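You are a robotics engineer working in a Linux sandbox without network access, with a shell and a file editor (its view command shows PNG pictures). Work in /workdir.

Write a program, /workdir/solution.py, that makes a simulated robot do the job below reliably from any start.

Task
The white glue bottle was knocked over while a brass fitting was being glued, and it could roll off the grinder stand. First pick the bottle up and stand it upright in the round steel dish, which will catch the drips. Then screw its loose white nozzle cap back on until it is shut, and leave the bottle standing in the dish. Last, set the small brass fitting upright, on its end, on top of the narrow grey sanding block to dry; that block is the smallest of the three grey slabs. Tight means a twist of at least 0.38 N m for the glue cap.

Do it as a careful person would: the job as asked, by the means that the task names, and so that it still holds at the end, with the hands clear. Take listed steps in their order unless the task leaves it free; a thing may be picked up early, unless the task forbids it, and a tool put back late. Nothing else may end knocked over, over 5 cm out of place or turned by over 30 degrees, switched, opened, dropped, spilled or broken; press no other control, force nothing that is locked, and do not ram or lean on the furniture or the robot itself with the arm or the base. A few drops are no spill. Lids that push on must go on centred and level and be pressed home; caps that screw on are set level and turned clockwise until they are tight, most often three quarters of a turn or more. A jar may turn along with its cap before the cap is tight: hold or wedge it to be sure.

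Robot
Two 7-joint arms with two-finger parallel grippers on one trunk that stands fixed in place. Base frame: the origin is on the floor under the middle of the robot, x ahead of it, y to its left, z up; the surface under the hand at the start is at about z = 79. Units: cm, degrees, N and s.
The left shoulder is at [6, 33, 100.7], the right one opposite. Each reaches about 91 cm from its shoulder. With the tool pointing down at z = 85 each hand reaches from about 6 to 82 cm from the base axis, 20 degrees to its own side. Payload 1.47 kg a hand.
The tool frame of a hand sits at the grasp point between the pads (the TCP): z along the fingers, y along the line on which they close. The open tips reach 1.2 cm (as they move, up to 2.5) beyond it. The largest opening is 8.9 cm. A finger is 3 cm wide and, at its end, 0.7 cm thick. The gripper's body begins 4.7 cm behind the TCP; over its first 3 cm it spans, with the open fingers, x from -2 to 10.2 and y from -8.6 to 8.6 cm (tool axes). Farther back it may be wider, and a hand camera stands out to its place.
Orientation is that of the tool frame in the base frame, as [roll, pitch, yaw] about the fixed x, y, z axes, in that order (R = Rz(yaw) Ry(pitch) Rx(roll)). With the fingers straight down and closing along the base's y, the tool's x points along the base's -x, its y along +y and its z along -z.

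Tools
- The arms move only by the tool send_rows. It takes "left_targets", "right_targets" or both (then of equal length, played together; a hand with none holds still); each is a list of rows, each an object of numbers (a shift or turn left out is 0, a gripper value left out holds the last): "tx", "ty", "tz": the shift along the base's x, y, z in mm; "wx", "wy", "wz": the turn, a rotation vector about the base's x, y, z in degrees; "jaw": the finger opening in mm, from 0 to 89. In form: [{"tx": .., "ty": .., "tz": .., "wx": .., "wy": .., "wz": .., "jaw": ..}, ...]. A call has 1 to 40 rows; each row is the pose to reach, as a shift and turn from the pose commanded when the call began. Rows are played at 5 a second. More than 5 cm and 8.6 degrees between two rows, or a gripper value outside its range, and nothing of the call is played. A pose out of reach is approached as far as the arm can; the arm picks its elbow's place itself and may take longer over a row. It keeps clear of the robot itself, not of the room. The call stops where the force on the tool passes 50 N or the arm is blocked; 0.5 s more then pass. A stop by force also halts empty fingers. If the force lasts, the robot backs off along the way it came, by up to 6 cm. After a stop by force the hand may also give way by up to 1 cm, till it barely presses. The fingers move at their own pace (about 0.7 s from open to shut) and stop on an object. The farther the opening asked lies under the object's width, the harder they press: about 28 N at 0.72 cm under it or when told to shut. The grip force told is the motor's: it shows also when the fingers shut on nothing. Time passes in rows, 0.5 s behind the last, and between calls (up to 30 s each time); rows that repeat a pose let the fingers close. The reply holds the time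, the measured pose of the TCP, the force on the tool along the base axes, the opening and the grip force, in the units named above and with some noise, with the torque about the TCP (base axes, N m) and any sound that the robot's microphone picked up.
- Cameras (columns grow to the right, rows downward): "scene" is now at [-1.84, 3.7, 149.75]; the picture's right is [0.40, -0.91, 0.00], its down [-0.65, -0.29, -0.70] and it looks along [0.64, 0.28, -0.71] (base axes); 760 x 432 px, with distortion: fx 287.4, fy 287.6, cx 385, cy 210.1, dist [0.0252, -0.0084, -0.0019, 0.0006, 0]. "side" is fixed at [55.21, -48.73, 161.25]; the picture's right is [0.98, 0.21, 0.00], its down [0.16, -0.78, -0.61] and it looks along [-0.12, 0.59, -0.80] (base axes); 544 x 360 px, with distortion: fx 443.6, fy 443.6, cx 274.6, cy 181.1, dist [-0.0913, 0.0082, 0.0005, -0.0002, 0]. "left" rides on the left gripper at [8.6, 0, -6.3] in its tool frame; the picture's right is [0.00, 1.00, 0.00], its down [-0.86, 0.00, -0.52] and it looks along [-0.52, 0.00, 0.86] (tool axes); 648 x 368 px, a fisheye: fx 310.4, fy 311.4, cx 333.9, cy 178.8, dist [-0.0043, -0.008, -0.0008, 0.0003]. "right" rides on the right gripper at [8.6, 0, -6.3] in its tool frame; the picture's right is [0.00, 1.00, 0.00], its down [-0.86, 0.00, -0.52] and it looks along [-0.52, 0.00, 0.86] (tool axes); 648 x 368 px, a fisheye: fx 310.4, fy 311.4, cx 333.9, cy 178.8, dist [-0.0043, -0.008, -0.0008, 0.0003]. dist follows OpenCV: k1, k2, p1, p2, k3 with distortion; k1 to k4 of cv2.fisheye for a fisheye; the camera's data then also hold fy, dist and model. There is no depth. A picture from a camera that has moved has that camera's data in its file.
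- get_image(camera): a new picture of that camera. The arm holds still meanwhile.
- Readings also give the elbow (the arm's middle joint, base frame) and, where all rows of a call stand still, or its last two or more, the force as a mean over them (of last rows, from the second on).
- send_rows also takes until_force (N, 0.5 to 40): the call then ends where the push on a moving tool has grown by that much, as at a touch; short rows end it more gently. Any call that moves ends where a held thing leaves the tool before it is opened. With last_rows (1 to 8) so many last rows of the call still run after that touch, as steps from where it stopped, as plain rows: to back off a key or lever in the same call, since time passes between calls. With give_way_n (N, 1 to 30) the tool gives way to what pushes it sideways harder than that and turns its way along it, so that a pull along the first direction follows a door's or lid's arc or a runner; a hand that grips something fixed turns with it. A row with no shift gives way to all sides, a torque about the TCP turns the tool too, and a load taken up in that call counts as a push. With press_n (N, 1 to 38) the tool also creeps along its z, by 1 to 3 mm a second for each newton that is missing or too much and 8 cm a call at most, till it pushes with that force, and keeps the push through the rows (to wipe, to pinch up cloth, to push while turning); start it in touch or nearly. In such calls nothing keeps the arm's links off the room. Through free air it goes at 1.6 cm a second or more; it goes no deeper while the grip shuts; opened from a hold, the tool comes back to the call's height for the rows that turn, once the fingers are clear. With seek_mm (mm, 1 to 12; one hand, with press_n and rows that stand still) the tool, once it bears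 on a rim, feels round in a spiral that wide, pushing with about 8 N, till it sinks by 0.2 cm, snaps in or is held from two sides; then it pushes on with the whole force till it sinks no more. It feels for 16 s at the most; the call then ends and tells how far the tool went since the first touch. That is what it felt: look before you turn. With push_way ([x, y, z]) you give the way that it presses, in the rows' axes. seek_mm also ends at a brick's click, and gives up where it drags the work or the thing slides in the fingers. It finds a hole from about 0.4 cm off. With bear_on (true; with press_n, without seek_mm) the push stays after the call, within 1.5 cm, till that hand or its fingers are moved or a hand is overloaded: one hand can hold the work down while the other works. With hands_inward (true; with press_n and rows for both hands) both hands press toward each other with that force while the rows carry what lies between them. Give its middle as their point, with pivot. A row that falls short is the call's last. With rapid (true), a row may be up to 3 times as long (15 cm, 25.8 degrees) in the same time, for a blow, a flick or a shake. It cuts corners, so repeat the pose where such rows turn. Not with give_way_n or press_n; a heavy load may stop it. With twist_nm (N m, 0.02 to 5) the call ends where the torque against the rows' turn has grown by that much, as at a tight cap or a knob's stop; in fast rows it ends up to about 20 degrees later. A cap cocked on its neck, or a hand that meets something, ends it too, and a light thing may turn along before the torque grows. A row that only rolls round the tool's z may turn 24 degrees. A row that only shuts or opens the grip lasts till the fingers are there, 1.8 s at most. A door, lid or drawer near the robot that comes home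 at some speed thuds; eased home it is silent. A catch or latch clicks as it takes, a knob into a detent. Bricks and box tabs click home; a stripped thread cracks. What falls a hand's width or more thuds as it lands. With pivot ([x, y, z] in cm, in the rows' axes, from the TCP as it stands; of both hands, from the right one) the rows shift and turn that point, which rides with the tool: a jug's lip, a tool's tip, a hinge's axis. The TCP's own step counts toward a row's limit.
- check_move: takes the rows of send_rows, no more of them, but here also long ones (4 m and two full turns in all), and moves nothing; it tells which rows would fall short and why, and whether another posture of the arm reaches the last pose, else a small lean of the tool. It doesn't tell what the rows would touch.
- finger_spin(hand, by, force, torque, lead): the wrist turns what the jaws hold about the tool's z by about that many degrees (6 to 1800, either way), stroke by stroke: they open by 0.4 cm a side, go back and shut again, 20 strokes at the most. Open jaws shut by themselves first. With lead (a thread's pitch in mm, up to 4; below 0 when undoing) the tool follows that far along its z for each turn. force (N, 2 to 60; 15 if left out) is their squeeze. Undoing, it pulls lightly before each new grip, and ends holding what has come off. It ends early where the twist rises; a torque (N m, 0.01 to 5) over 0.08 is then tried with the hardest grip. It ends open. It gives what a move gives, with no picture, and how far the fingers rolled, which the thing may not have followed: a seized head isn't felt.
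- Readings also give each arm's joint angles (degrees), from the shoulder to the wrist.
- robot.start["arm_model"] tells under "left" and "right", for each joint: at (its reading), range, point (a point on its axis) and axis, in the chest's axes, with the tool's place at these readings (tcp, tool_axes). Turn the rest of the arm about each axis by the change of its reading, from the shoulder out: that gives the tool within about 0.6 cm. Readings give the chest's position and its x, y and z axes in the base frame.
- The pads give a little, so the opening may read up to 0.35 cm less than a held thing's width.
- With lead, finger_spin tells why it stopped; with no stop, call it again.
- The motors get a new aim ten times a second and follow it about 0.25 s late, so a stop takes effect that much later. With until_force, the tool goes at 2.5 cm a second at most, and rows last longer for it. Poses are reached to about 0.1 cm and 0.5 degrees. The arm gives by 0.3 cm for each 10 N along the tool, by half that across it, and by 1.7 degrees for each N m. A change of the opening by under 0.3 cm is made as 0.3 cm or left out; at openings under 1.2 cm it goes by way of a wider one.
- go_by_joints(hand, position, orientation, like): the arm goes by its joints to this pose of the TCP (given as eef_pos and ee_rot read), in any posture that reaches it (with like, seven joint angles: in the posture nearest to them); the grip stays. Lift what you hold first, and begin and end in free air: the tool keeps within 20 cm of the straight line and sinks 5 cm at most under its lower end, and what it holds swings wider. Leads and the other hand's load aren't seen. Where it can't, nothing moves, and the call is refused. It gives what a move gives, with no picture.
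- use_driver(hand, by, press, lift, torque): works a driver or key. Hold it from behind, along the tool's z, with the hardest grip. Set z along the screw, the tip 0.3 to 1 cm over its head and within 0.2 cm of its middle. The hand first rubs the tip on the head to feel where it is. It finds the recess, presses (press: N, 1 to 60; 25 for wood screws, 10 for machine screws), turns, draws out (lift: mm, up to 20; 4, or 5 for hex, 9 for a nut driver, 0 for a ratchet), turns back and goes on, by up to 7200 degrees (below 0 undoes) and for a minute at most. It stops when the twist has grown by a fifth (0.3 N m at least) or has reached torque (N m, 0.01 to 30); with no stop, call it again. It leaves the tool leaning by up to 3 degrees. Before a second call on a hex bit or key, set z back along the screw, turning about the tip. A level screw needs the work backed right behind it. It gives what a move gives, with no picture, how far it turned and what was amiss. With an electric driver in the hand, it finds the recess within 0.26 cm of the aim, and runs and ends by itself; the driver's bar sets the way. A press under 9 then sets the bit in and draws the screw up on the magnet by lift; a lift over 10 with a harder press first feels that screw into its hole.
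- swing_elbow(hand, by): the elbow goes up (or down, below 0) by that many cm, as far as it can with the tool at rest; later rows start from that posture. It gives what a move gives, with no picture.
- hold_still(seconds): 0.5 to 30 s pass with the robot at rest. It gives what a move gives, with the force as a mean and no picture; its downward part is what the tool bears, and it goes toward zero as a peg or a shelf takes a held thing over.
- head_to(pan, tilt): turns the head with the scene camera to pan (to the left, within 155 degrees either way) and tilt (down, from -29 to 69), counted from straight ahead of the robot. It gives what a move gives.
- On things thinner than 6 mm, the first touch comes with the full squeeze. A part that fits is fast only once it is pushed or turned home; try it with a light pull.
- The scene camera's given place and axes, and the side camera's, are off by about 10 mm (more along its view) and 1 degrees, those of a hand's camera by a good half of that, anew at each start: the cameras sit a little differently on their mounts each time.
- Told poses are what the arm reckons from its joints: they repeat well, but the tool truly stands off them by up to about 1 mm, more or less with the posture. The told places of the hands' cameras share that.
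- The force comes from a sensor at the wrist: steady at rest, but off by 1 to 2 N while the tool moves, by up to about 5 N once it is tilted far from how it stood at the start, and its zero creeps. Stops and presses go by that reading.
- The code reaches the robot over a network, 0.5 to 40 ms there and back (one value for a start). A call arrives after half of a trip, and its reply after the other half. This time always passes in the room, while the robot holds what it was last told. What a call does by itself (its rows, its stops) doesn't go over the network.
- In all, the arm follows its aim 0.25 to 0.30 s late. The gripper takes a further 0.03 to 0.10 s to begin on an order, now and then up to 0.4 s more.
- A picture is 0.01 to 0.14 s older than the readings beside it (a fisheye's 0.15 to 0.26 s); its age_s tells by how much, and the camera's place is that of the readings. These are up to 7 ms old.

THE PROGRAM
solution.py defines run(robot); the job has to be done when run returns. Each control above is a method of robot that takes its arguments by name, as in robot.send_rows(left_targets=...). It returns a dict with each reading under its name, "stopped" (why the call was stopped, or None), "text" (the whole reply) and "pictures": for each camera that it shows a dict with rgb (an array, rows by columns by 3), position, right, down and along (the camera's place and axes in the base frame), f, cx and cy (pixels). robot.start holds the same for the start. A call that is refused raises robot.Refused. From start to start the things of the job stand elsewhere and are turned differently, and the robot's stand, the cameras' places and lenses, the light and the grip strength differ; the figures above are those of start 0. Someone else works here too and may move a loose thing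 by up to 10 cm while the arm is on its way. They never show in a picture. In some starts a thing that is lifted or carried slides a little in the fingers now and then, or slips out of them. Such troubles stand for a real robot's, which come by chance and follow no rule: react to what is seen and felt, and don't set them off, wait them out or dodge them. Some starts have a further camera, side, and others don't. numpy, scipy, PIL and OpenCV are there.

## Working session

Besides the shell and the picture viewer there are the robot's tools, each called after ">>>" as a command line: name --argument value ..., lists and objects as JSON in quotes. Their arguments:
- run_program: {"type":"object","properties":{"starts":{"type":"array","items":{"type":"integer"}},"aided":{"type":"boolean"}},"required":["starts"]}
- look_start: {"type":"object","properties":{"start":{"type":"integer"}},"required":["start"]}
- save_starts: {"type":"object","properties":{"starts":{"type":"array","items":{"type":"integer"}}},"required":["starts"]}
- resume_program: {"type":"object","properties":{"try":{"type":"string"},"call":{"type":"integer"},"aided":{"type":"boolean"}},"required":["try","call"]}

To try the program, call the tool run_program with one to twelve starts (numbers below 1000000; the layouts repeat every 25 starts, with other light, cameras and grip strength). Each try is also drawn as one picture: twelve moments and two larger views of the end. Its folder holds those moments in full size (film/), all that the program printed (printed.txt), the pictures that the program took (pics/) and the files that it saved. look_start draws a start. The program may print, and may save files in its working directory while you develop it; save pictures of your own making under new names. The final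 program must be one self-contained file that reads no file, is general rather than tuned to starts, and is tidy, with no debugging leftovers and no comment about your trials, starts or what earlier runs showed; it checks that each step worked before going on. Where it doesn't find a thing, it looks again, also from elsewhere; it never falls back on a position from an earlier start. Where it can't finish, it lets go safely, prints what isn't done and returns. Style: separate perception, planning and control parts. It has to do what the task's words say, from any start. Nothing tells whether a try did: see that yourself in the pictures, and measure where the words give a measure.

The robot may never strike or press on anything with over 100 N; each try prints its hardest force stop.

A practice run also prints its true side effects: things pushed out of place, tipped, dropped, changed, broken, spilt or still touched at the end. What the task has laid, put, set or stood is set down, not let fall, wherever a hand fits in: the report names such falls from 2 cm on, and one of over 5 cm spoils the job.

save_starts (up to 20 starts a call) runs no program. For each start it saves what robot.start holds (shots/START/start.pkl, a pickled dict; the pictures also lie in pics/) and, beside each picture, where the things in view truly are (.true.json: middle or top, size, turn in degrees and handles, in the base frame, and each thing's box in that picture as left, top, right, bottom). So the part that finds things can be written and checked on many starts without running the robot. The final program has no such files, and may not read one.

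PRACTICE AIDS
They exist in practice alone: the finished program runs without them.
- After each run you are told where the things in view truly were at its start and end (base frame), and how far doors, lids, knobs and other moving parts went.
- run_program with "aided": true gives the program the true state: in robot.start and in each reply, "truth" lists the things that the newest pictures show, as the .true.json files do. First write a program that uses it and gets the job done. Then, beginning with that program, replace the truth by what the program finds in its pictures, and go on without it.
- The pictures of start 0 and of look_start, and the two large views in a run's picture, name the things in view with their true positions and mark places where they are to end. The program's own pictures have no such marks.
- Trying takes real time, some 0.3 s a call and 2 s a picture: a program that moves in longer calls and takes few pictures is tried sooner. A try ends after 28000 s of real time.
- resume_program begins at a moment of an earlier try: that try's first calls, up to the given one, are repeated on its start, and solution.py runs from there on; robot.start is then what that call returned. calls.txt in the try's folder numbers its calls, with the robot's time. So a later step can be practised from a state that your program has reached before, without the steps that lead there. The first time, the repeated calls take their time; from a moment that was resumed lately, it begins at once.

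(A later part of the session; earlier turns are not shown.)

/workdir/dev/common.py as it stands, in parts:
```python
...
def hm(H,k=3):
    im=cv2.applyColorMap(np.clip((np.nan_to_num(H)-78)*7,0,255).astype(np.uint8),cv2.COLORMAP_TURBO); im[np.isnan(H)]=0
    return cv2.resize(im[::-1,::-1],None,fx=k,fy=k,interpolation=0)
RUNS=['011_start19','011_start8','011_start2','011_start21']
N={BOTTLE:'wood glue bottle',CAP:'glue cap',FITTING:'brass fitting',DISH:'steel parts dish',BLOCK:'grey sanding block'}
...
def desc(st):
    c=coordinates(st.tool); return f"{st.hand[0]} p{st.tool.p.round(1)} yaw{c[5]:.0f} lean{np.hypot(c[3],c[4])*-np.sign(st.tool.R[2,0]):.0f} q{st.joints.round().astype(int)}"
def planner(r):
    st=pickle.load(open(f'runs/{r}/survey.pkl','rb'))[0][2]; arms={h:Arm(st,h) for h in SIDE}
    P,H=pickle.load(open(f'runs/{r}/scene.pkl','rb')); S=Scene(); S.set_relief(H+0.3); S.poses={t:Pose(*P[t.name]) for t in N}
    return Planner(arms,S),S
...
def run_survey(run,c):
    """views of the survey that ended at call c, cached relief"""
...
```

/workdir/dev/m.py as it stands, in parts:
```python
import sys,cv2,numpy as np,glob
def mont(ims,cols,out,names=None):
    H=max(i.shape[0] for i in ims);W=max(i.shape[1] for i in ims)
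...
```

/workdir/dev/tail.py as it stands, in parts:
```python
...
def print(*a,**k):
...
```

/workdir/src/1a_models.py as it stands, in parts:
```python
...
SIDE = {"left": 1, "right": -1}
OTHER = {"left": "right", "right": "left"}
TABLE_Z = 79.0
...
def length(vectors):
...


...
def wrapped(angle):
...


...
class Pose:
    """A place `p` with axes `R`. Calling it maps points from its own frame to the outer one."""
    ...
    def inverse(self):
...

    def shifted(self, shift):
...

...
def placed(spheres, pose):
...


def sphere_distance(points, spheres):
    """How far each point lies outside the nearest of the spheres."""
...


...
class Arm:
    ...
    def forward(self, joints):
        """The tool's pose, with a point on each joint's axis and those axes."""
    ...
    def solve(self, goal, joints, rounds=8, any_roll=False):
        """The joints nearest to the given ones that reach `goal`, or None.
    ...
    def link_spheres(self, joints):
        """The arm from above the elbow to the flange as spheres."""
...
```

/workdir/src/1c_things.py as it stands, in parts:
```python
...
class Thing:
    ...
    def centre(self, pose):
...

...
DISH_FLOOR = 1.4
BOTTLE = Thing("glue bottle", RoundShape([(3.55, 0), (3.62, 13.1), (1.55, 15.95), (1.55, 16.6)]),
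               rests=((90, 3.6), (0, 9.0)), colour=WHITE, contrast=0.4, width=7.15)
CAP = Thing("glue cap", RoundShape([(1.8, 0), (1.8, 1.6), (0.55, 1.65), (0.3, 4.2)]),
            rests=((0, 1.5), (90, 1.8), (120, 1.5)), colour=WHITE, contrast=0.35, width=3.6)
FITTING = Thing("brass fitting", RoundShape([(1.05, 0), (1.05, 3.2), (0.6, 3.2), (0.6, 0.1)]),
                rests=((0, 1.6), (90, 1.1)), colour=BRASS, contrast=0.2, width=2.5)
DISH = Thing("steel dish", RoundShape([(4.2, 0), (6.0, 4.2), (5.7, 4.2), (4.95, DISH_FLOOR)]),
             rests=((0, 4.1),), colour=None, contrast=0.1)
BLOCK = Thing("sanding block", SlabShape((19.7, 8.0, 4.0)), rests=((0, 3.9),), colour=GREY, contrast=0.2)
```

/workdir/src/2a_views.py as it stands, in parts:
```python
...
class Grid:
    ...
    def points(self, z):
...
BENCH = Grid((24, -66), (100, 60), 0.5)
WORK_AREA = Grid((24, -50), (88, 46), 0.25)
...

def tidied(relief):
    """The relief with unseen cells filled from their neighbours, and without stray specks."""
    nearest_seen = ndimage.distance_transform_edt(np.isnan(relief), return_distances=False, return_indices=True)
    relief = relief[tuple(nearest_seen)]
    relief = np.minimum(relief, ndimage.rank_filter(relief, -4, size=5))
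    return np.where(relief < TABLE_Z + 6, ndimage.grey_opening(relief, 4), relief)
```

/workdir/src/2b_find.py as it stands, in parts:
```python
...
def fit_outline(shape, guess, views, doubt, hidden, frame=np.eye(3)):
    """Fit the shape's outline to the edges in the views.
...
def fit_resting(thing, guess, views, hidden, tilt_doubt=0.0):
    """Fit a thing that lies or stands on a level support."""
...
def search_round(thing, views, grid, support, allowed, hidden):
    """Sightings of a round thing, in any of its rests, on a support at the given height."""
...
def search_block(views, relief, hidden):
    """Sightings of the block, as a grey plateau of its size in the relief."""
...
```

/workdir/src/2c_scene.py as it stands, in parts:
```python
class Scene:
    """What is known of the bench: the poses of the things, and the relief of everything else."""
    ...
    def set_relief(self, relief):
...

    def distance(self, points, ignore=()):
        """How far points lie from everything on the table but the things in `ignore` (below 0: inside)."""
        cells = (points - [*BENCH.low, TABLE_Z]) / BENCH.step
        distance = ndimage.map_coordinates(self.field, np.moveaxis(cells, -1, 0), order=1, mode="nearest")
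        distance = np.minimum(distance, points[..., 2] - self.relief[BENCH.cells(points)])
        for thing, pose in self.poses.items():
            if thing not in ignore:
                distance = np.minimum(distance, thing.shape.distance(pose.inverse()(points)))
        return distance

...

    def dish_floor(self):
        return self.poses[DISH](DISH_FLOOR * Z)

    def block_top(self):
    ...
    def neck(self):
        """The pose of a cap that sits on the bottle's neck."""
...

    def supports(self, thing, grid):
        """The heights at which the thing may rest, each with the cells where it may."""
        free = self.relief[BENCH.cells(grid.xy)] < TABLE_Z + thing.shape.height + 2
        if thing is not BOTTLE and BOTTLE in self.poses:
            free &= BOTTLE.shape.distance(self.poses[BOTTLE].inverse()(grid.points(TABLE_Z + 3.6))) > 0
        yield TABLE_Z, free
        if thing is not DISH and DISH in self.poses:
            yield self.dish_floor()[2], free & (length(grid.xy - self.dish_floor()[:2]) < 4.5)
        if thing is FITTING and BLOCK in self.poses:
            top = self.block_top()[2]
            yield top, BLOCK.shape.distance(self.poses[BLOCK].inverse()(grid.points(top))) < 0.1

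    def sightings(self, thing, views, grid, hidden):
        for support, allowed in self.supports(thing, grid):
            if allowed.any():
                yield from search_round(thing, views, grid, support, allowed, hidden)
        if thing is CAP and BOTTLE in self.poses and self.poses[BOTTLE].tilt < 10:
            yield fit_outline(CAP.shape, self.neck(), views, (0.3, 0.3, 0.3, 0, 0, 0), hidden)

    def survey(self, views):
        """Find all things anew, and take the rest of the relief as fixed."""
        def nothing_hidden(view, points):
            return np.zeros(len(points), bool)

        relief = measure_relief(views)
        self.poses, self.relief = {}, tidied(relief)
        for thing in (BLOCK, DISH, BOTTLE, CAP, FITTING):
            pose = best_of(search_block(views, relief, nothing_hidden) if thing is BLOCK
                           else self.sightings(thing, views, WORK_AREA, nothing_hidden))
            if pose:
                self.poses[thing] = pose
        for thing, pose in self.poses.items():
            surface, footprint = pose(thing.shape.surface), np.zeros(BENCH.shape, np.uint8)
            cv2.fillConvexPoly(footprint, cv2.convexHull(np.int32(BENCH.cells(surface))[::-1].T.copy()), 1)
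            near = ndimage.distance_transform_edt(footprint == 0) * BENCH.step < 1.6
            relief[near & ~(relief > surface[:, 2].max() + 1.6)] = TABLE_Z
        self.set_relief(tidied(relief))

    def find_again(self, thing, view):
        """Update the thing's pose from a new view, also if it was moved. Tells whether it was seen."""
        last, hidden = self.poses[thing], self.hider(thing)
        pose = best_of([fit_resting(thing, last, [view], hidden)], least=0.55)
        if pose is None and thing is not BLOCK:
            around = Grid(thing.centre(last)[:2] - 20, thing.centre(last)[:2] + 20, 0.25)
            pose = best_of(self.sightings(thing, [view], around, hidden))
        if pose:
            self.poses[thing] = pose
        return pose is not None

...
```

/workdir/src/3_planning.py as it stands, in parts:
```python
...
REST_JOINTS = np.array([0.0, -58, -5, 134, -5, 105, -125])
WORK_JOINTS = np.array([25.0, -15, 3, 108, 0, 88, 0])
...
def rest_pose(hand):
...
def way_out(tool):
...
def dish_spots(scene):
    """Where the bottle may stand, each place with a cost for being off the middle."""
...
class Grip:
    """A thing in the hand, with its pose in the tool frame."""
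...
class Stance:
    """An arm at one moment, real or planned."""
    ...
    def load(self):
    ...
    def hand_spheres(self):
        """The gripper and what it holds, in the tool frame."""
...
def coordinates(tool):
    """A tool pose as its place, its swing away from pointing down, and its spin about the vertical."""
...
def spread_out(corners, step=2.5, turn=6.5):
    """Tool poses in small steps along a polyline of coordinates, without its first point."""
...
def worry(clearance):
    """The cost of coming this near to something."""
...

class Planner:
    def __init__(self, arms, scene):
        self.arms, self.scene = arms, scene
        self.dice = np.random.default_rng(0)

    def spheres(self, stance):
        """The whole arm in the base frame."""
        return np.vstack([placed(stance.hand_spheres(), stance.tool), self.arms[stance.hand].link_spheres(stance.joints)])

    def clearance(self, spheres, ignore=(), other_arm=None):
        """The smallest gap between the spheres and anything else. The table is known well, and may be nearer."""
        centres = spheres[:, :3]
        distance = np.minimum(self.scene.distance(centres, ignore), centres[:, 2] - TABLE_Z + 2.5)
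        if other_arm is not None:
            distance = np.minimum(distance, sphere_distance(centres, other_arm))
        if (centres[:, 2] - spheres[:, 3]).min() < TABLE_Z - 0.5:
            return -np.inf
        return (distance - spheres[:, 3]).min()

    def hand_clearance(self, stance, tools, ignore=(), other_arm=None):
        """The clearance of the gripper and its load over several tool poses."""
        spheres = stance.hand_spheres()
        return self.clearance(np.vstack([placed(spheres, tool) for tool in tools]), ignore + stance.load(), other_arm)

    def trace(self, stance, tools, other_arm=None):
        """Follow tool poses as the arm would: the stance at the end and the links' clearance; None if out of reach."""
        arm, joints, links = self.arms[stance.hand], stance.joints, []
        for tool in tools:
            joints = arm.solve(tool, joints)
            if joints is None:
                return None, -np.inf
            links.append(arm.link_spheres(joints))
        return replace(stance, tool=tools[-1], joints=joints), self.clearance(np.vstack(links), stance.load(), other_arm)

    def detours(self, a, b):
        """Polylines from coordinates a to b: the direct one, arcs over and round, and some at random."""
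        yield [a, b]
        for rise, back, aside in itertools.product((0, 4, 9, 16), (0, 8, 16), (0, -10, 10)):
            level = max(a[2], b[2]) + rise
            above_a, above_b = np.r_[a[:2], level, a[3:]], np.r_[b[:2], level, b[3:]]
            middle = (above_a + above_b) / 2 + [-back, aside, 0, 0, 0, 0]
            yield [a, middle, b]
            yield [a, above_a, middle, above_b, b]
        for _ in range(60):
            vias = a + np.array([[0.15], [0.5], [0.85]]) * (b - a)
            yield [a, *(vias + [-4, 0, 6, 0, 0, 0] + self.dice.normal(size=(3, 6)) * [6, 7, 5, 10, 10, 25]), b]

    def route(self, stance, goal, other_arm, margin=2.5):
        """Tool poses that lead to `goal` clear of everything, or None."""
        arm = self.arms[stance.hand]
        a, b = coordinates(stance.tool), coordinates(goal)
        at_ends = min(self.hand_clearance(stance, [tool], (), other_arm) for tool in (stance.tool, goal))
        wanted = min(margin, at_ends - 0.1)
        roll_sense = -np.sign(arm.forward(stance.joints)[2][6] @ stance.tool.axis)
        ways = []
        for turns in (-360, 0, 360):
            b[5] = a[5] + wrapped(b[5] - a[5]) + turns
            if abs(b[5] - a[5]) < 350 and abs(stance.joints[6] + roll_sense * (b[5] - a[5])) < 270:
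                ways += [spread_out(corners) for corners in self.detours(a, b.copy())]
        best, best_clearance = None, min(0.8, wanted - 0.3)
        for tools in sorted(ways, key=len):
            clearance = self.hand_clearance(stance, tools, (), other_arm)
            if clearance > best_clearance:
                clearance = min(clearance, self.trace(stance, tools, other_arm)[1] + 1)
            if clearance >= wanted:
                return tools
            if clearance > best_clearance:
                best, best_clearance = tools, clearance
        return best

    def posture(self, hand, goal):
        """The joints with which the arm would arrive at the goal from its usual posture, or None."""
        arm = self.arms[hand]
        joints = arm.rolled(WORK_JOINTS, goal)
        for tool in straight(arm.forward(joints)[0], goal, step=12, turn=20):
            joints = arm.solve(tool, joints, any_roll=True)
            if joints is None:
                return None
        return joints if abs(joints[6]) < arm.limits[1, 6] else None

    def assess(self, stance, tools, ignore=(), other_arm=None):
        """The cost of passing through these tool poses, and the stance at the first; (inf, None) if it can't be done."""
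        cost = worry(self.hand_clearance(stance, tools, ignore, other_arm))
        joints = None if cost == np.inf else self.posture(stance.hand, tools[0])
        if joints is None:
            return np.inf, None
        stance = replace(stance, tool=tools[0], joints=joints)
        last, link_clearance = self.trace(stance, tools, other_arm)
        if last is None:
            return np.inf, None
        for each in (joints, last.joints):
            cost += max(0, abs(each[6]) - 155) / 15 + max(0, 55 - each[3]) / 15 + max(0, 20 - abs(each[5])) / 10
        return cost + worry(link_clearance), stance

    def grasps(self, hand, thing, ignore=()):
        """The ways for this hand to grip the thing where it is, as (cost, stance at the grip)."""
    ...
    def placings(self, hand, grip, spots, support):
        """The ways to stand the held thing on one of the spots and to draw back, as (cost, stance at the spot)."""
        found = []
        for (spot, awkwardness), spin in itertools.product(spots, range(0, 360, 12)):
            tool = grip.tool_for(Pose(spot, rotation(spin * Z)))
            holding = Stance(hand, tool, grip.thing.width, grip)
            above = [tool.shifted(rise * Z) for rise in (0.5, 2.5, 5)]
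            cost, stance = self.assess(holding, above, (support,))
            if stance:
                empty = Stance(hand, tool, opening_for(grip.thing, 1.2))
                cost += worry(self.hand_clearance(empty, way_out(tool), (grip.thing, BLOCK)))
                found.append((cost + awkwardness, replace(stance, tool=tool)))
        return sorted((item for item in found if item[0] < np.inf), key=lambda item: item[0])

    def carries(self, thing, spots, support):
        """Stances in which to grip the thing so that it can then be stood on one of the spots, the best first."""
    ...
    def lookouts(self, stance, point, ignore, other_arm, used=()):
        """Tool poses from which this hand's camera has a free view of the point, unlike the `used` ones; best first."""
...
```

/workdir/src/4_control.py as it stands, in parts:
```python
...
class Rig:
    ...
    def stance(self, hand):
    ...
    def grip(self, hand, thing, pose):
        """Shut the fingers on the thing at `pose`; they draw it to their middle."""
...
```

View /tmp/a.png

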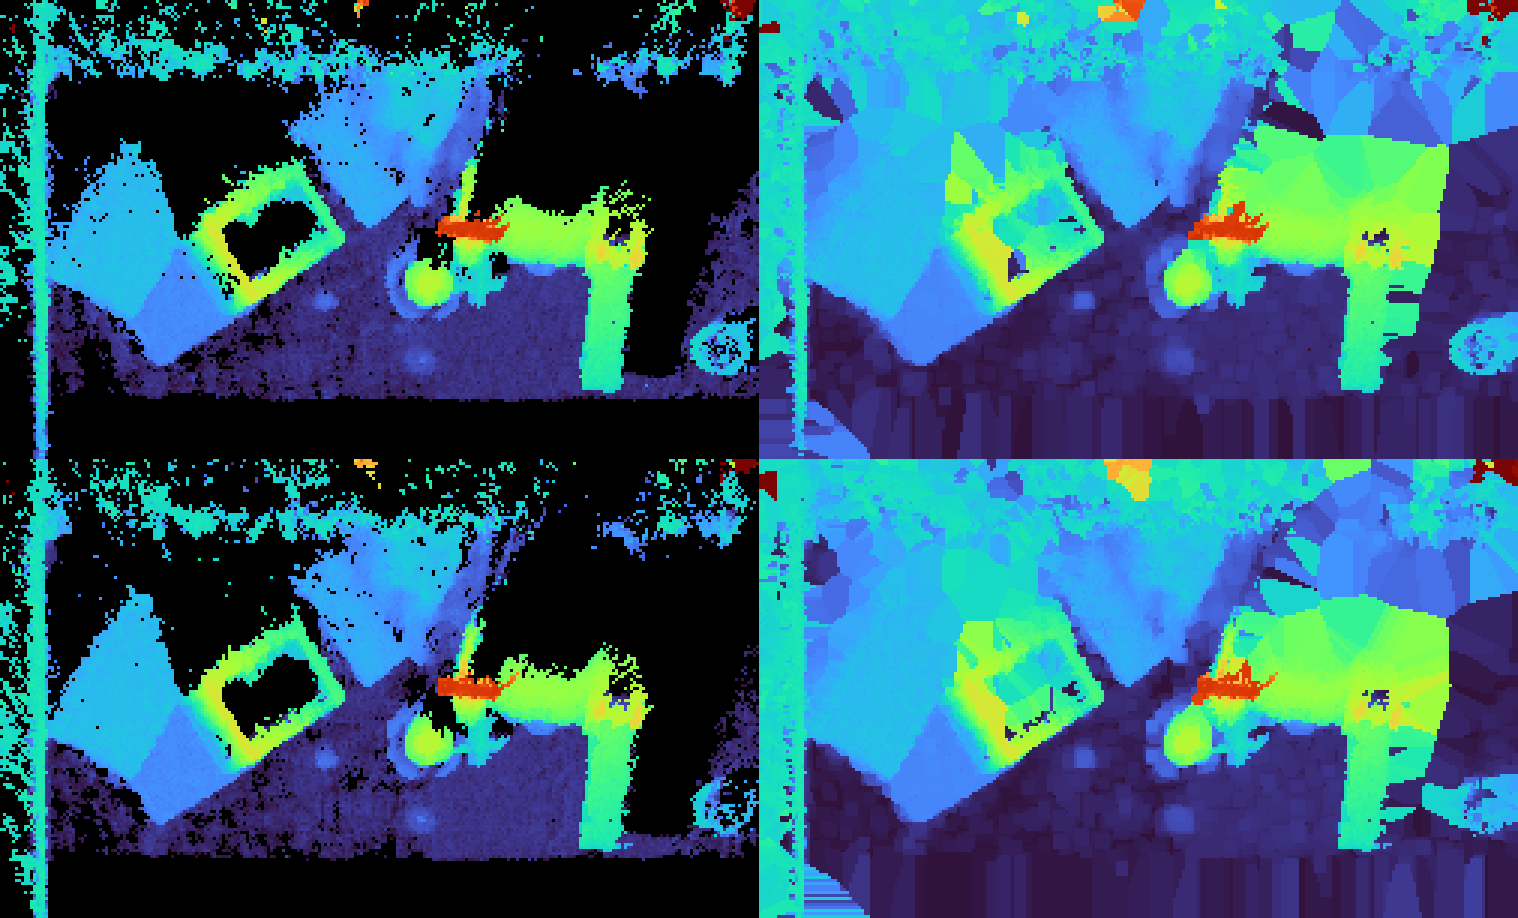

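View /tmp/b.png

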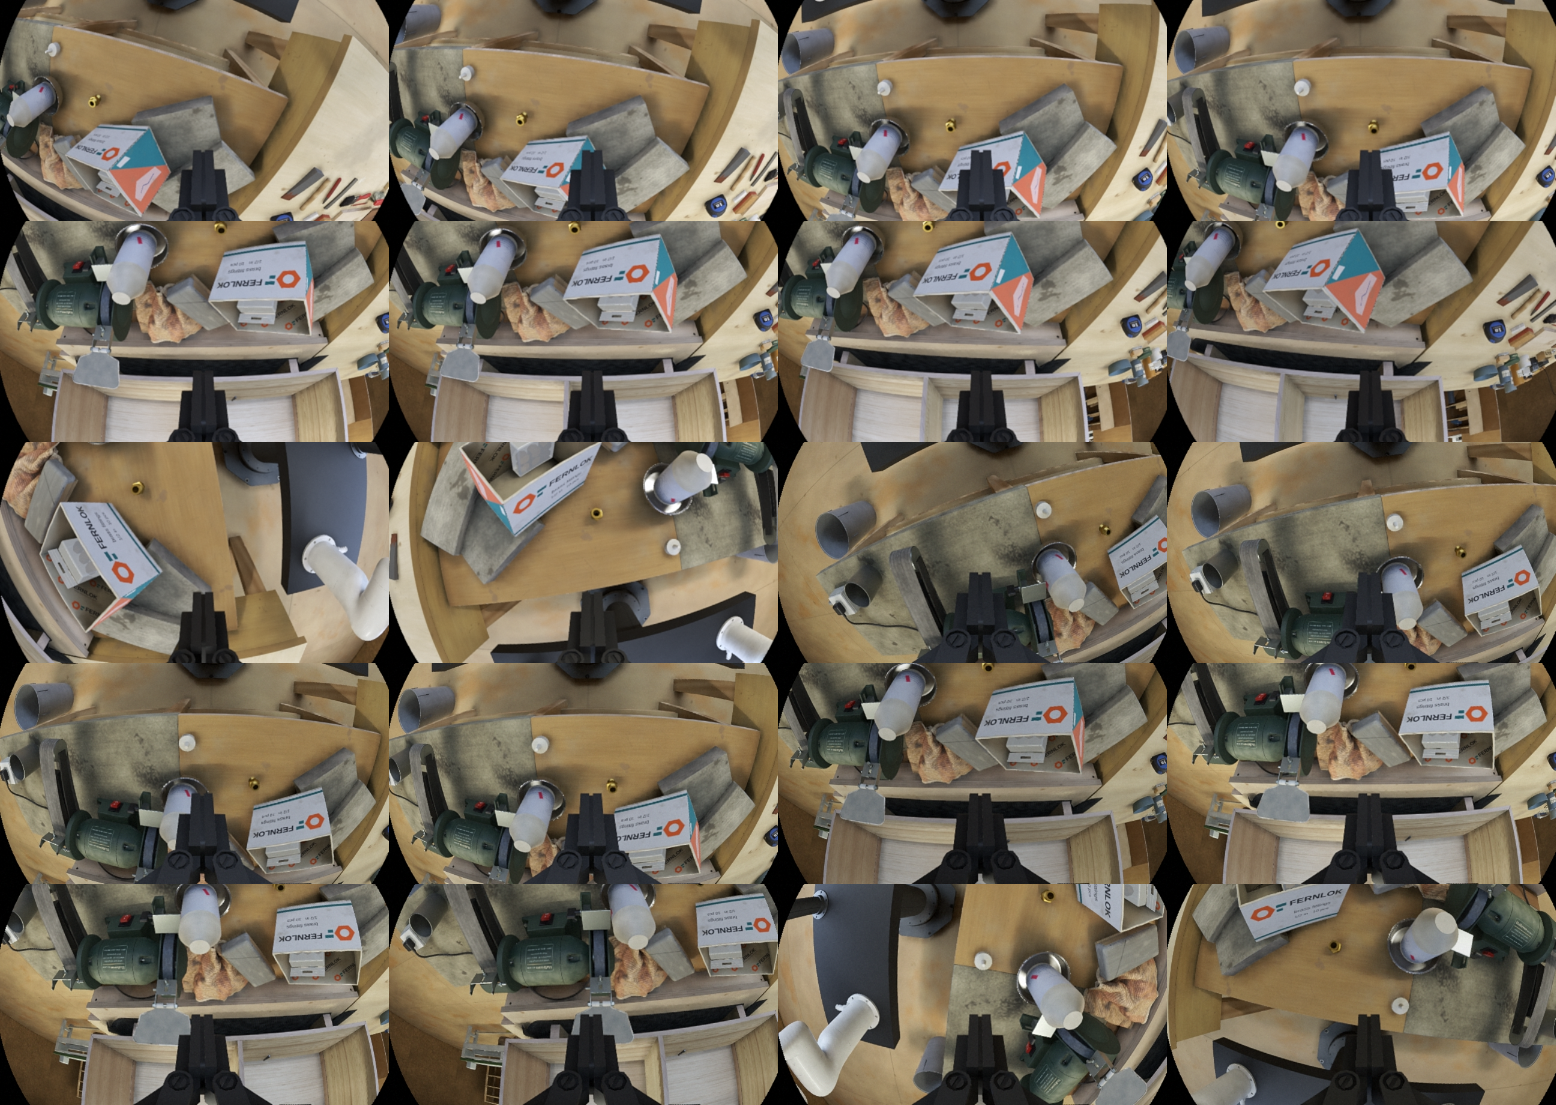

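```bash
cd /workdir; sed -n 80,92p runs/012_start0/calls.txt | cut -c1-400; python3 - <<'EOF'
import re
p='src/2c_scene.py'; s=open(p).read()
old=s[s.index("    def distance(self, points, ignore=()):"):s.index("    def dish_floor(self):")]
new='''    def distance_to_things(self, points, ignore=()):
        distance = np.full(points.shape[:-1], float(self.FIELD_HEIGHT))
        for thing, pose in self.poses.items():
            if thing not in ignore:
                distance = np.minimum(distance, thing.shape.distance(pose.inverse()(points)))
        return distance

    def distance(self, points, ignore=()):
        """How far points lie from everything on the table but the things in `ignore` (below 0: inside)."""
        cells = (points - [*BENCH.low, TABLE_Z]) / BENCH.step
        distance = ndimage.map_coordinates(self.field, np.moveaxis(cells, -1, 0), order=1, mode="nearest")
        distance = np.minimum(distance, points[..., 2] - self.relief[BENCH.cells(points)])
        return np.minimum(distance, self.distance_to_things(points, ignore))

    def hider(self, thing, distance=None):
        """A test for points of the thing that something else, or the other arm, hides from a view."""
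        def hidden(view, points):
            sight = points + np.geomspace(0.02, 0.9, 28)[:, None, None] * (view.pose.p - points)
            gaps = np.minimum((distance or self.distance)(sight, (thing,)), sphere_distance(sight, view.other_arm))
            return gaps.min(0) < 0
        return hidden

'''
s=s.replace(old,new)
old=s[s.index("    def supports(self, thing, grid):"):s.index("    def find_again(self")]
new='''    def supports(self, thing, grid):
        """The heights at which the thing may rest, each with the cells where it may."""
        free = self.relief[BENCH.cells(grid.xy)] < TABLE_Z + thing.shape.height + 4
        if thing in (CAP, FITTING) and BOTTLE in self.poses:
            free &= BOTTLE.shape.distance(self.poses[BOTTLE].inverse()(grid.points(TABLE_Z + 3.6))) > 0
        yield TABLE_Z, free
        if thing is not DISH and DISH in self.poses:
            yield self.dish_floor()[2], free & (length(grid.xy - self.dish_floor()[:2]) < 4.5)
        elif thing is BOTTLE:
            yield TABLE_Z + DISH_FLOOR, free & (self.relief[BENCH.cells(grid.xy)] > TABLE_Z + 14)
        if thing is FITTING and BLOCK in self.poses:
            top = self.block_top()[2]
            yield top, BLOCK.shape.distance(self.poses[BLOCK].inverse()(grid.points(top))) < 0.1

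    def sightings(self, thing, views, grid, hidden):
        for support, allowed in self.supports(thing, grid):
            if allowed.any():
                yield from search_round(thing, views, grid, support, allowed, hidden)
        if thing is CAP and BOTTLE in self.poses and self.poses[BOTTLE].tilt < 10:
            yield fit_outline(CAP.shape, self.neck(), views, (0.3, 0.3, 0.3, 0, 0, 0), hidden)
        if thing is DISH and BOTTLE in self.poses and self.poses[BOTTLE].tilt < 10:
            yield fit_resting(DISH, Pose([*self.poses[BOTTLE].p[:2], TABLE_Z]), views, hidden)

    def survey(self, views):
        """Find all things anew, and take the rest of the relief as fixed."""
        relief, self.poses = measure_relief(views), {}
        for thing in (BLOCK, BOTTLE, DISH, CAP, FITTING):
            self.relief, hidden = tidied(relief), self.hider(thing, self.distance_to_things)
            pose = best_of(search_block(views, relief, hidden) if thing is BLOCK
                           else self.sightings(thing, views, WORK_AREA, hidden))
            if pose:
                self.poses[thing] = pose
                relief = without(relief, pose(thing.shape.surface))
        self.set_relief(tidied(relief))

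'''
s=s.replace(old,new); open(p,'w').write(s)
p='src/2a_views.py'; s=open(p).read()
s=s.replace('''def tidied(relief):''','''def without(relief, surface):
    """The relief with the thing that has these surface points taken out of it."""
    footprint = np.zeros(BENCH.shape, np.uint8)
    cv2.fillConvexPoly(footprint, cv2.convexHull(np.int32(BENCH.cells(surface))[::-1].T.copy()), 1)
    near = ndimage.distance_transform_edt(footprint == 0) * BENCH.step < 1.6
    return np.where(near & ~(relief > surface[:, 2].max() + 1.6), TABLE_Z, relief)


def tidied(relief):''')
open(p,'w').write(s)
EOF
cat > /tmp/t.py <<'EOF'
exec(open('/workdir/dev/common.py').read())
_bo=best_of
def best_of(s,least=0.5):
    s=list(s); print('   ',sorted([round(float(x.merit),2) for x in s])[::-1][:4],end=''); return _bo(s,least)
ims=[]
data=[run_survey('012_start0',c) for c in (72,158,222,286)]+[survey(r) for r in RUNS]
for V,H,T in data:
    measure_relief=lambda v:H.copy()
    S=Scene(); t=time.time(); S.survey(V); print(f' {time.time()-t:.0f}s')
    print(*[f"{t.name[-4:]} {t.centre(p)-T[N[t]]['centre']}" for t,p in S.poses.items()])
    ims.append(hm(S.relief+0.3,2))
cv2.imwrite('/tmp/a.png',np.vstack([np.hstack(ims[:4]),np.hstack(ims[4:])]))
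EOF
python3 /tmp/t.py
```

```text
80 147.8 s send_rows
81 148.9 s hold_still
82 148.9 s get_image
83 154.4 s send_rows
84 155.8 s send_rows
85 162.5 s send_rows
86 163.5 s send_rows
87 179.6 s send_rows
88 180.5 s send_rows
89 182.9 s send_rows
90 188.2 s send_rows
91 190.0 s go_by_joints
92 194.7 s send_rows
    [0.77, 0.37, 0.33, 0.32]    [0.75, 0.55, 0.39, 0.38]    [0.65, 0.26]    [0.74, 0.48, 0.46, 0.46]    [0.81, 0.28, 0.26] 17s
lock [-0.43 -0.05 -0.18] ttle [ 0.08 -0.06  0.04] dish [0.01 0.1  0.  ]  cap [-0.    0.06  0.01] ting [ 0.04 -0.07 -0.  ]
    [0.78, 0.4, 0.32, 0.28]    [0.77, 0.51, 0.39, 0.39]    [0.6, 0.57, 0.24]    [0.8, 0.43, 0.4, 0.39]    [0.8, 0.34, 0.34, 0.1] 18s
lock [-0.46 -0.09 -0.16] ttle [-0.01  0.05  0.08] dish [ 0.01  0.03 -0.03]  cap [ 0.03  0.02 -0.  ] ting [ 0.03 -0.07 -0.  ]
    [0.74, 0.54, 0.43, 0.38]    [0.76, 0.5, 0.43, 0.36]    [0.66, 0.61]    [0.82, 0.44, 0.44, 0.42]    [0.82, 0.25, 0.23] 17s
lock [-0.42 -0.03 -0.2 ] ttle [-0.07  0.11  0.06] dish [-0.01  0.09  0.  ]  cap [-0.    0.06 -0.01] ting [-0.02 -0.03  0.01]
    [0.79, 0.42, 0.38, 0.28]    [0.76, 0.5, 0.38, 0.34]    [0.59, 0.58, 0.23]    [0.77, 0.5, 0.43, 0.39]    [0.81, 0.32, 0.29, 0.1] 17s
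lock [-0.4  -0.1  -0.21] ttle [-0.04  0.08  0.08] dish [ 0.01  0.06 -0.01]  cap [0.01 0.04 0.  ] ting [-0.11 -0.04  0.  ]
    [0.74, 0.31, 0.31, 0.23]    [0.82, 0.6, 0.36, 0.35]    [0.6]    [0.76, 0.51, 0.4, 0.36]    [0.8, 0.29, 0.29, 0.07] 15s
lock [-0.32 -0.08 -0.2 ] ttle [ 0.14 -0.06  0.05] dish [0.01 0.09 0.05]  cap [0.02 0.02 0.  ] ting [ 0.02 -0.07  0.01]
    [0.74, 0.38, 0.32, 0.09]    [0.81, 0.57, 0.39, 0.35]    [0.65, 0.21]    [0.75, 0.44, 0.44, 0.44]    [0.79, 0.33, 0.25] 24s
lock [-0.35  0.08 -0.17] ttle [0.13 0.01 0.06] dish [-0.01  0.13 -0.01]  cap [-0.01  0.07  0.  ] ting [ 0.1  -0.01 -0.  ]
    [0.75, 0.43, 0.37, 0.36]    [0.84, 0.59, 0.46, 0.38]    [0.68]    [0.82, 0.5, 0.43, 0.42]    [0.79, 0.3, 0.26, 0.13] 26s
lock [-0.52 -0.13 -0.19] ttle [ 0.2  -0.07  0.05] dish [ 0.04 -0.03 -0.01]  cap [ 0.04 -0.03 -0.  ] ting [ 0.02 -0.12  0.  ]
    [0.75, 0.35, 0.35, 0.28]    [0.8, 0.59, 0.42, 0.39]    [0.63, 0.18]    [0.77, 0.53, 0.48, 0.47]    [0.77, 0.36, 0.36, 0.04] 26s
lock [-0.25 -0.12 -0.35] ttle [ 0.1  -0.07 -0.  ] dish [ 0.09 -0.    0.01]  cap [ 0.08 -0.09 -0.01] ting [-0.01 -0.1  -0.01]
```

```bash
cd /workdir; python3 - <<'EOF'
p='src/3_planning.py'; s=open(p).read()
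old=s[s.index("    def clearance(self, spheres"):s.index("    def detours(self")]
new='''    def clearance(self, spheres, ignore=(), other_arm=None):
        """The smallest gap between each set of spheres and anything else.
        The table is known well and may be nearer; the other arm is given more room."""
        centres, radii = spheres[..., :3], spheres[..., 3]
        height = centres[..., 2] - TABLE_Z
        distance = np.minimum(self.scene.distance(centres, ignore), np.where(height < radii - 0.5, -9, height + 2.5))
        if other_arm is not None:
            distance = np.minimum(distance, sphere_distance(centres, other_arm) / 2 + radii / 2)
        return (distance - radii).min(-1)

    def hand_clearance(self, stance, tools, ignore=(), other_arm=None):
        """The clearance of the gripper and its load at each of the tool poses."""
        spheres = stance.hand_spheres()
        return self.clearance(np.array([placed(spheres, tool) for tool in tools]), ignore + stance.load(), other_arm)

    def trace(self, stance, tools, other_arm=None):
        """Follow tool poses as the arm would. Gives the stance at the end, or None if
        one is out of reach, and the clearance of the links at each."""
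        arm, joints, clearances = self.arms[stance.hand], stance.joints, np.full(len(tools), -np.inf)
        for index, tool in enumerate(tools):
            joints = arm.solve(tool, joints)
            if joints is None:
                return None, clearances
            clearances[index] = self.clearance(arm.link_spheres(joints), stance.load(), other_arm)
        return replace(stance, tool=tools[-1], joints=joints), clearances

'''
s=s.replace(old,new)
old=s[s.index("    def route(self"):s.index("    def posture(self")]
new='''    def routes(self, stance, goal, other_arm, margin=2.5):
        """Rows of tool poses that lead to `goal`: first those that keep the margin
        wherever their ends allow it, then the clearest of those that pass nearer."""
        a, b = coordinates(stance.tool), coordinates(goal)
        at_ends = self.hand_clearance(stance, [stance.tool, goal], (), other_arm)
        roll_sense = -np.sign(self.arms[stance.hand].forward(stance.joints)[2][6] @ stance.tool.axis)
        ways, narrow = [], []
        for turns in (-360, 0, 360):
            b[5] = a[5] + wrapped(b[5] - a[5]) + turns
            if abs(b[5] - a[5]) < 350 and abs(stance.joints[6] + roll_sense * (b[5] - a[5])) < 270:
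                ways += [spread_out(corners) for corners in self.detours(a, b.copy())]
        for tools in sorted(ways, key=len):
            from_ends = cdist([stance.tool.p, goal.p], [tool.p for tool in tools])
            wanted = (at_ends[:, None] - 0.2 + 0.15 * from_ends).min(0).clip(max=margin)
            least = np.minimum(at_ends.min() - 0.3, 0.8)
            clearance = self.hand_clearance(stance, tools, (), other_arm)
            if clearance.min() > least:
                clearance = np.minimum(clearance, self.trace(stance, tools, other_arm)[1] + 1)
            if (clearance >= wanted).all():
                yield tools
            elif clearance.min() > least:
                narrow.append(((wanted - clearance).max(), tools))
        yield from (tools for _, tools in sorted(narrow, key=lambda item: item[0]))

'''
s=s.replace(old,new)
s=s.replace("cost = worry(self.hand_clearance(stance, tools, ignore, other_arm))","cost = worry(self.hand_clearance(stance, tools, ignore, other_arm).min())")
s=s.replace('''        for each in (joints, last.joints):
            cost += max(0, abs(each[6]) - 155) / 15 + max(0, 55 - each[3]) / 15 + max(0, 20 - abs(each[5])) / 10
        return cost + worry(link_clearance), stance''','''        return cost + strain(joints) + strain(last.joints) + worry(link_clearance.min()), stance''')
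s=s.replace("cost += worry(self.hand_clearance(empty, way_out(tool), (grip.thing, BLOCK)))","cost += worry(self.hand_clearance(empty, way_out(tool), (grip.thing, BLOCK)).min())")
s=s.replace('''class Planner:
''','''def strain(joints):
    """The cost of a posture: for being unlike the usual one, and for being near its limits."""
    limits = max(0, abs(joints[6]) - 160) / 15 + max(0, 55 - joints[3]) / 15 + max(0, 15 - abs(joints[5])) / 15
    return length((joints - WORK_JOINTS)[:6]) / 150 + limits


class Planner:
''')
open(p,'w').write(s)
EOF
cat > /tmp/t3.py <<'EOF'
exec(open('/workdir/dev/common.py').read())
for r in RUNS:
    pl,S=planner(r); print(r,S.dish_floor()); t=time.time()
    for hand in SIDE:
        best=[]
        for cost,st in pl.grasps(hand,BOTTLE):
            g=Grip(BOTTLE,st.tool.inverse()@S.poses[BOTTLE]); P=pl.placings(hand,g,dish_spots(S),DISH)
            if P: best.append((cost+P[0][0]+length(st.joints-P[0][1].joints)/150,cost,P[0][0],desc(st),desc(P[0][1])))
        for b in sorted(best)[:2]: print('  %.1f %.1f %.1f %s | %s'%b)
    print(round(time.time()-t))
EOF
python3 /tmp/t3.py
```

```text
011_start19 [ 39.51 -28.61  80.45]
  5.3 1.8 2.4 l p[40.1  5.  83.3] yaw-0 lean-21 q[  28   18    6  116   11   64 -152] | l p[ 38.9 -28.6  89.4] yaw-0 lean69 q[ 58  50  30  82 -97  83 -56]
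  5.5 1.5 2.9 l p[40.   5.  83.3] yaw-0 lean-15 q[  29   14    7  121    8   57 -150] | l p[ 38.8 -28.6  89.3] yaw-0 lean75 q[  59   52   32   82 -104   88  -53]
  4.8 2.0 1.9 r p[40.1  5.  83.3] yaw-0 lean-21 q[  33   29   11  101   10   67 -142] | r p[ 39.2 -28.   89.4] yaw-60 lean69 q[ 16  -2  31 151 -64  80 -31]
  4.9 1.6 2.3 r p[40.   5.  83.3] yaw-0 lean-15 q[  33   25   12  106    6   60 -139] | r p[ 39.2 -28.   89.3] yaw-60 lean75 q[ 17   4  33 149 -67  87 -25]
21
011_start8 [ 44.79 -15.37  80.39]
  7.2 1.5 4.2 l p[35.1  5.1 83.3] yaw-0 lean-21 q[  30   11    8  126   13   61 -150] | l p[ 44.6 -14.7  89.3] yaw-72 lean69 q[ 49  17  -4 124 136  38  28]
  7.6 2.0 4.1 l p[35.9  5.1 83.3] yaw-0 lean-21 q[  30   12    7  124   12   61 -151] | l p[ 44.6 -14.7  90.1] yaw-72 lean69 q[ 49  16  -4 124 135  37  29]
  5.6 1.6 3.1 r p[35.1  5.1 83.3] yaw-0 lean-21 q[  34   23   13  110   11   63 -139] | r p[ 44.3 -14.9  89.3] yaw-48 lean69 q[ 25  15  32 132 -71  87 -32]
  6.0 1.4 3.6 r p[35.   5.1 83.3] yaw-0 lean-15 q[  35   19   14  115    8   56 -136] | r p[ 44.3 -14.9  89.3] yaw-48 lean75 q[ 26  19  33 131 -75  94 -29]
18
011_start2 [60.34 -6.73 80.39]
  11.1 1.4 8.4 l p[45.1 10.  83.3] yaw-0 lean-15 q[  25   17    2  117    7   60 -157] | l p[59.1 -6.6 89.3] yaw-12 lean75 q[  18   29   29  117 -136   53  -37]
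  11.1 1.7 8.0 l p[45.2 10.  83.3] yaw-0 lean-21 q[  25   21    2  111    9   67 -159] | l p[59.7 -6.5 89.3] yaw-24 lean69 q[  22   26   18  113 -149   32  -29]
  10.3 2.1 7.2 r p[45.2 10.  83.3] yaw-0 lean-21 q[  34   43   11   78    7   75 -139] | r p[59.7 -6.5 89.3] yaw-24 lean69 q[ 27  25  19 117 -98  66 -43]
  10.5 1.7 7.7 r p[45.1 10.  83.3] yaw-0 lean-15 q[  35   38   12   85    4   68 -137] | r p[59.7 -6.5 89.3] yaw-24 lean75 q[  26   28   21  117 -103   73  -39]
12
011_start21 [ 49.79 -11.9   80.41]
  11.2 1.5 8.1 l p[40.  10.  83.3] yaw-0 lean-21 q[  26   14    3  122   10   63 -157] | l p[ 49.  -11.3  89.4] yaw-72 lean69 q[ 42  19  -4 123 127  41  33]
  11.4 1.4 8.5 l p[40.  10.  83.3] yaw-0 lean-15 q[  27   10    4  128    8   56 -155] | l p[ 49.  -11.3  89.3] yaw-72 lean75 q[ 44  20  -8 125 132  50  28]
  9.8 1.8 7.2 r p[40.  10.  83.3] yaw-0 lean-21 q[  35   35   13   91    8   69 -137] | r p[ 48.9 -11.3  89.4] yaw-60 lean69 q[ 35  29  21 110 -65  96 -35]
  10.0 1.6 7.5 r p[40.  10.  83.3] yaw-0 lean-15 q[  36   32   14   96    5   63 -134] | r p[ 48.9 -11.3  89.3] yaw-60 lean75 q[ 37  33  21 108 -69 101 -33]
10
```

```bash
cd /workdir; cat > /tmp/t4.py <<'EOF'
exec(open('/workdir/dev/common.py').read())
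def worst(pl,st,tools,ignore):
    sp=st.hand_spheres(); A=np.array([placed(sp,t) for t in tools]); d=pl.scene.distance(A[...,:3],ignore+st.load())-A[...,3]
    i=np.unravel_index(d.argmin(),d.shape); return f"{d.min():.1f} tool{i[0]} local{sp[i[1]]} at{A[i][:3]}"
for r in RUNS:
    pl,S=planner(r); print(r,S.dish_floor()); t=time.time()
    st=pl.carries(BOTTLE,dish_spots(S),DISH)[0]
    g=Grip(BOTTLE,st.tool.inverse()@S.poses[BOTTLE]); P=pl.placings(st.hand,g,dish_spots(S),DISH)
    c,e=P[0]; print(desc(e),c)
    print('  hold',worst(pl,e,[e.tool.shifted(k*Z) for k in (.5,2.5,5)],(DISH,)))
    print('  out ',worst(pl,Stance(e.hand,e.tool,8.4),way_out(e.tool),(BOTTLE,BLOCK)))
    up=replace(e,tool=e.tool.shifted(5*Z)); up=pl.trace(e,[up.tool])[0]
    S.poses[BOTTLE]=up.tool@g.pose; o=OTHER[e.hand]; rest=Stance(o,rest_pose(o),8.9,None,pl.arms[o].solve(rest_pose(o),REST_JOINTS,100))
    oa=pl.spheres(up)
    for l in pl.lookouts(rest,DISH.centre(S.poses[DISH]),(DISH,),oa)[:3]:
        R=next(pl.routes(rest,l,oa),None); 
        if R: end=pl.trace(rest,R,oa); print('  look',desc(end[0]),len(R),end[1].min().round(1),pl.hand_clearance(rest,R,(),oa).min().round(1))
        else: print('  no route',l.p)
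EOF
python3 /tmp/t4.py
```

```text
011_start19 [ 39.51 -28.61  80.45]
r p[ 39.2 -28.   89.4] yaw-60 lean69 q[ 16  -2  31 151 -64  80 -31] 1.873297719750604
  hold 3.6 tool0 local[ 9.   0.8 -7.2  2.7] at[ 34.91 -19.03  84.08]
  out  2.0 tool0 local[ 9.   0.8 -7.2  2.7] at[ 34.91 -19.03  83.58]
  look l p[ 47.6 -14.6  94.4] yaw-120 lean20 q[-97 -46 116  80  61  83  76] 31 3.0 2.4
  look l p[ 41.5 -32.  101.7] yaw120 lean-20 q[ 37  52  54  53 -45  71  18] 36 2.1 1.3
  look l p[ 39.5 -32.5 101.7] yaw90 lean-20 q[ 38  52  50  50 -31  71 -17] 36 2.3 1.2
011_start8 [ 44.79 -15.37  80.39]
r p[ 44.3 -14.9  89.3] yaw-48 lean69 q[ 25  15  32 132 -71  87 -32] 3.0921684783166854
  hold 1.5 tool0 local[-0.15 -0.    4.49  0.  ] at[ 47.19 -18.04  88.37]
  out  2.0 tool0 local[ 9.   0.8 -7.2  2.7] at[38.29 -6.96 83.52]
  look l p[52.9 -1.3 94.3] yaw-120 lean20 q[-101  -45  107   89   61   88   60] 32 2.4 1.8
  look l p[ 53.6 -10.3  90.7] yaw-150 lean20 q[ 14  53  41  60 -13  82  76] 40 5.6 1.1
  look l p[ 44.8 -19.3 101.6] yaw90 lean-20 q[ 14  30  46  84 -11  58 -32] 32 3.1 1.3
011_start2 [60.34 -6.73 80.39]
r p[59.7 -6.5 89.3] yaw-24 lean69 q[ 27  25  19 117 -98  66 -43] 7.243010223898851
  hold 0.4 tool0 local[ 5.27 -1.78  6.03  0.  ] at[62.44 -9.61 82.77]
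  out  2.0 tool0 local[ 9.  -0.8 -7.2  2.7] at[50.33 -3.15 83.52]
  look l p[65.7  2.5 99.1] yaw-120 lean-0 q[ 13  51  36  44 -27  91  96] 28 6.3 1.4
  look l p[65.5  2.1 90.7] yaw-120 lean20 q[ -2  56  46  58 -17  78  92] 49 5.3 0.9
  look l p[ 60.3 -10.6 101.6] yaw90 lean-20 q[ 18  41  28  60  -2  70 -52] 38 4.6 0.8
011_start21 [ 49.79 -11.9   80.41]
r p[ 48.9 -11.3  89.4] yaw-60 lean69 q[ 35  29  21 110 -65  96 -35] 7.151214078241481
  hold 0.5 tool0 local[5.74 3.08 4.81 0.  ] at[ 52.75 -11.9   82.78]
  out  2.2 tool0 local[ 9.   0.8 -7.2  2.7] at[44.58 -2.32 83.54]
  look l p[57.9  2.1 94.3] yaw-120 lean20 q[-3 33 35 84  2 69 88] 33 5.2 2.5
  no route [ 47.84 -15.28 101.65]
  no route [ 49.79 -15.8  101.65]
```

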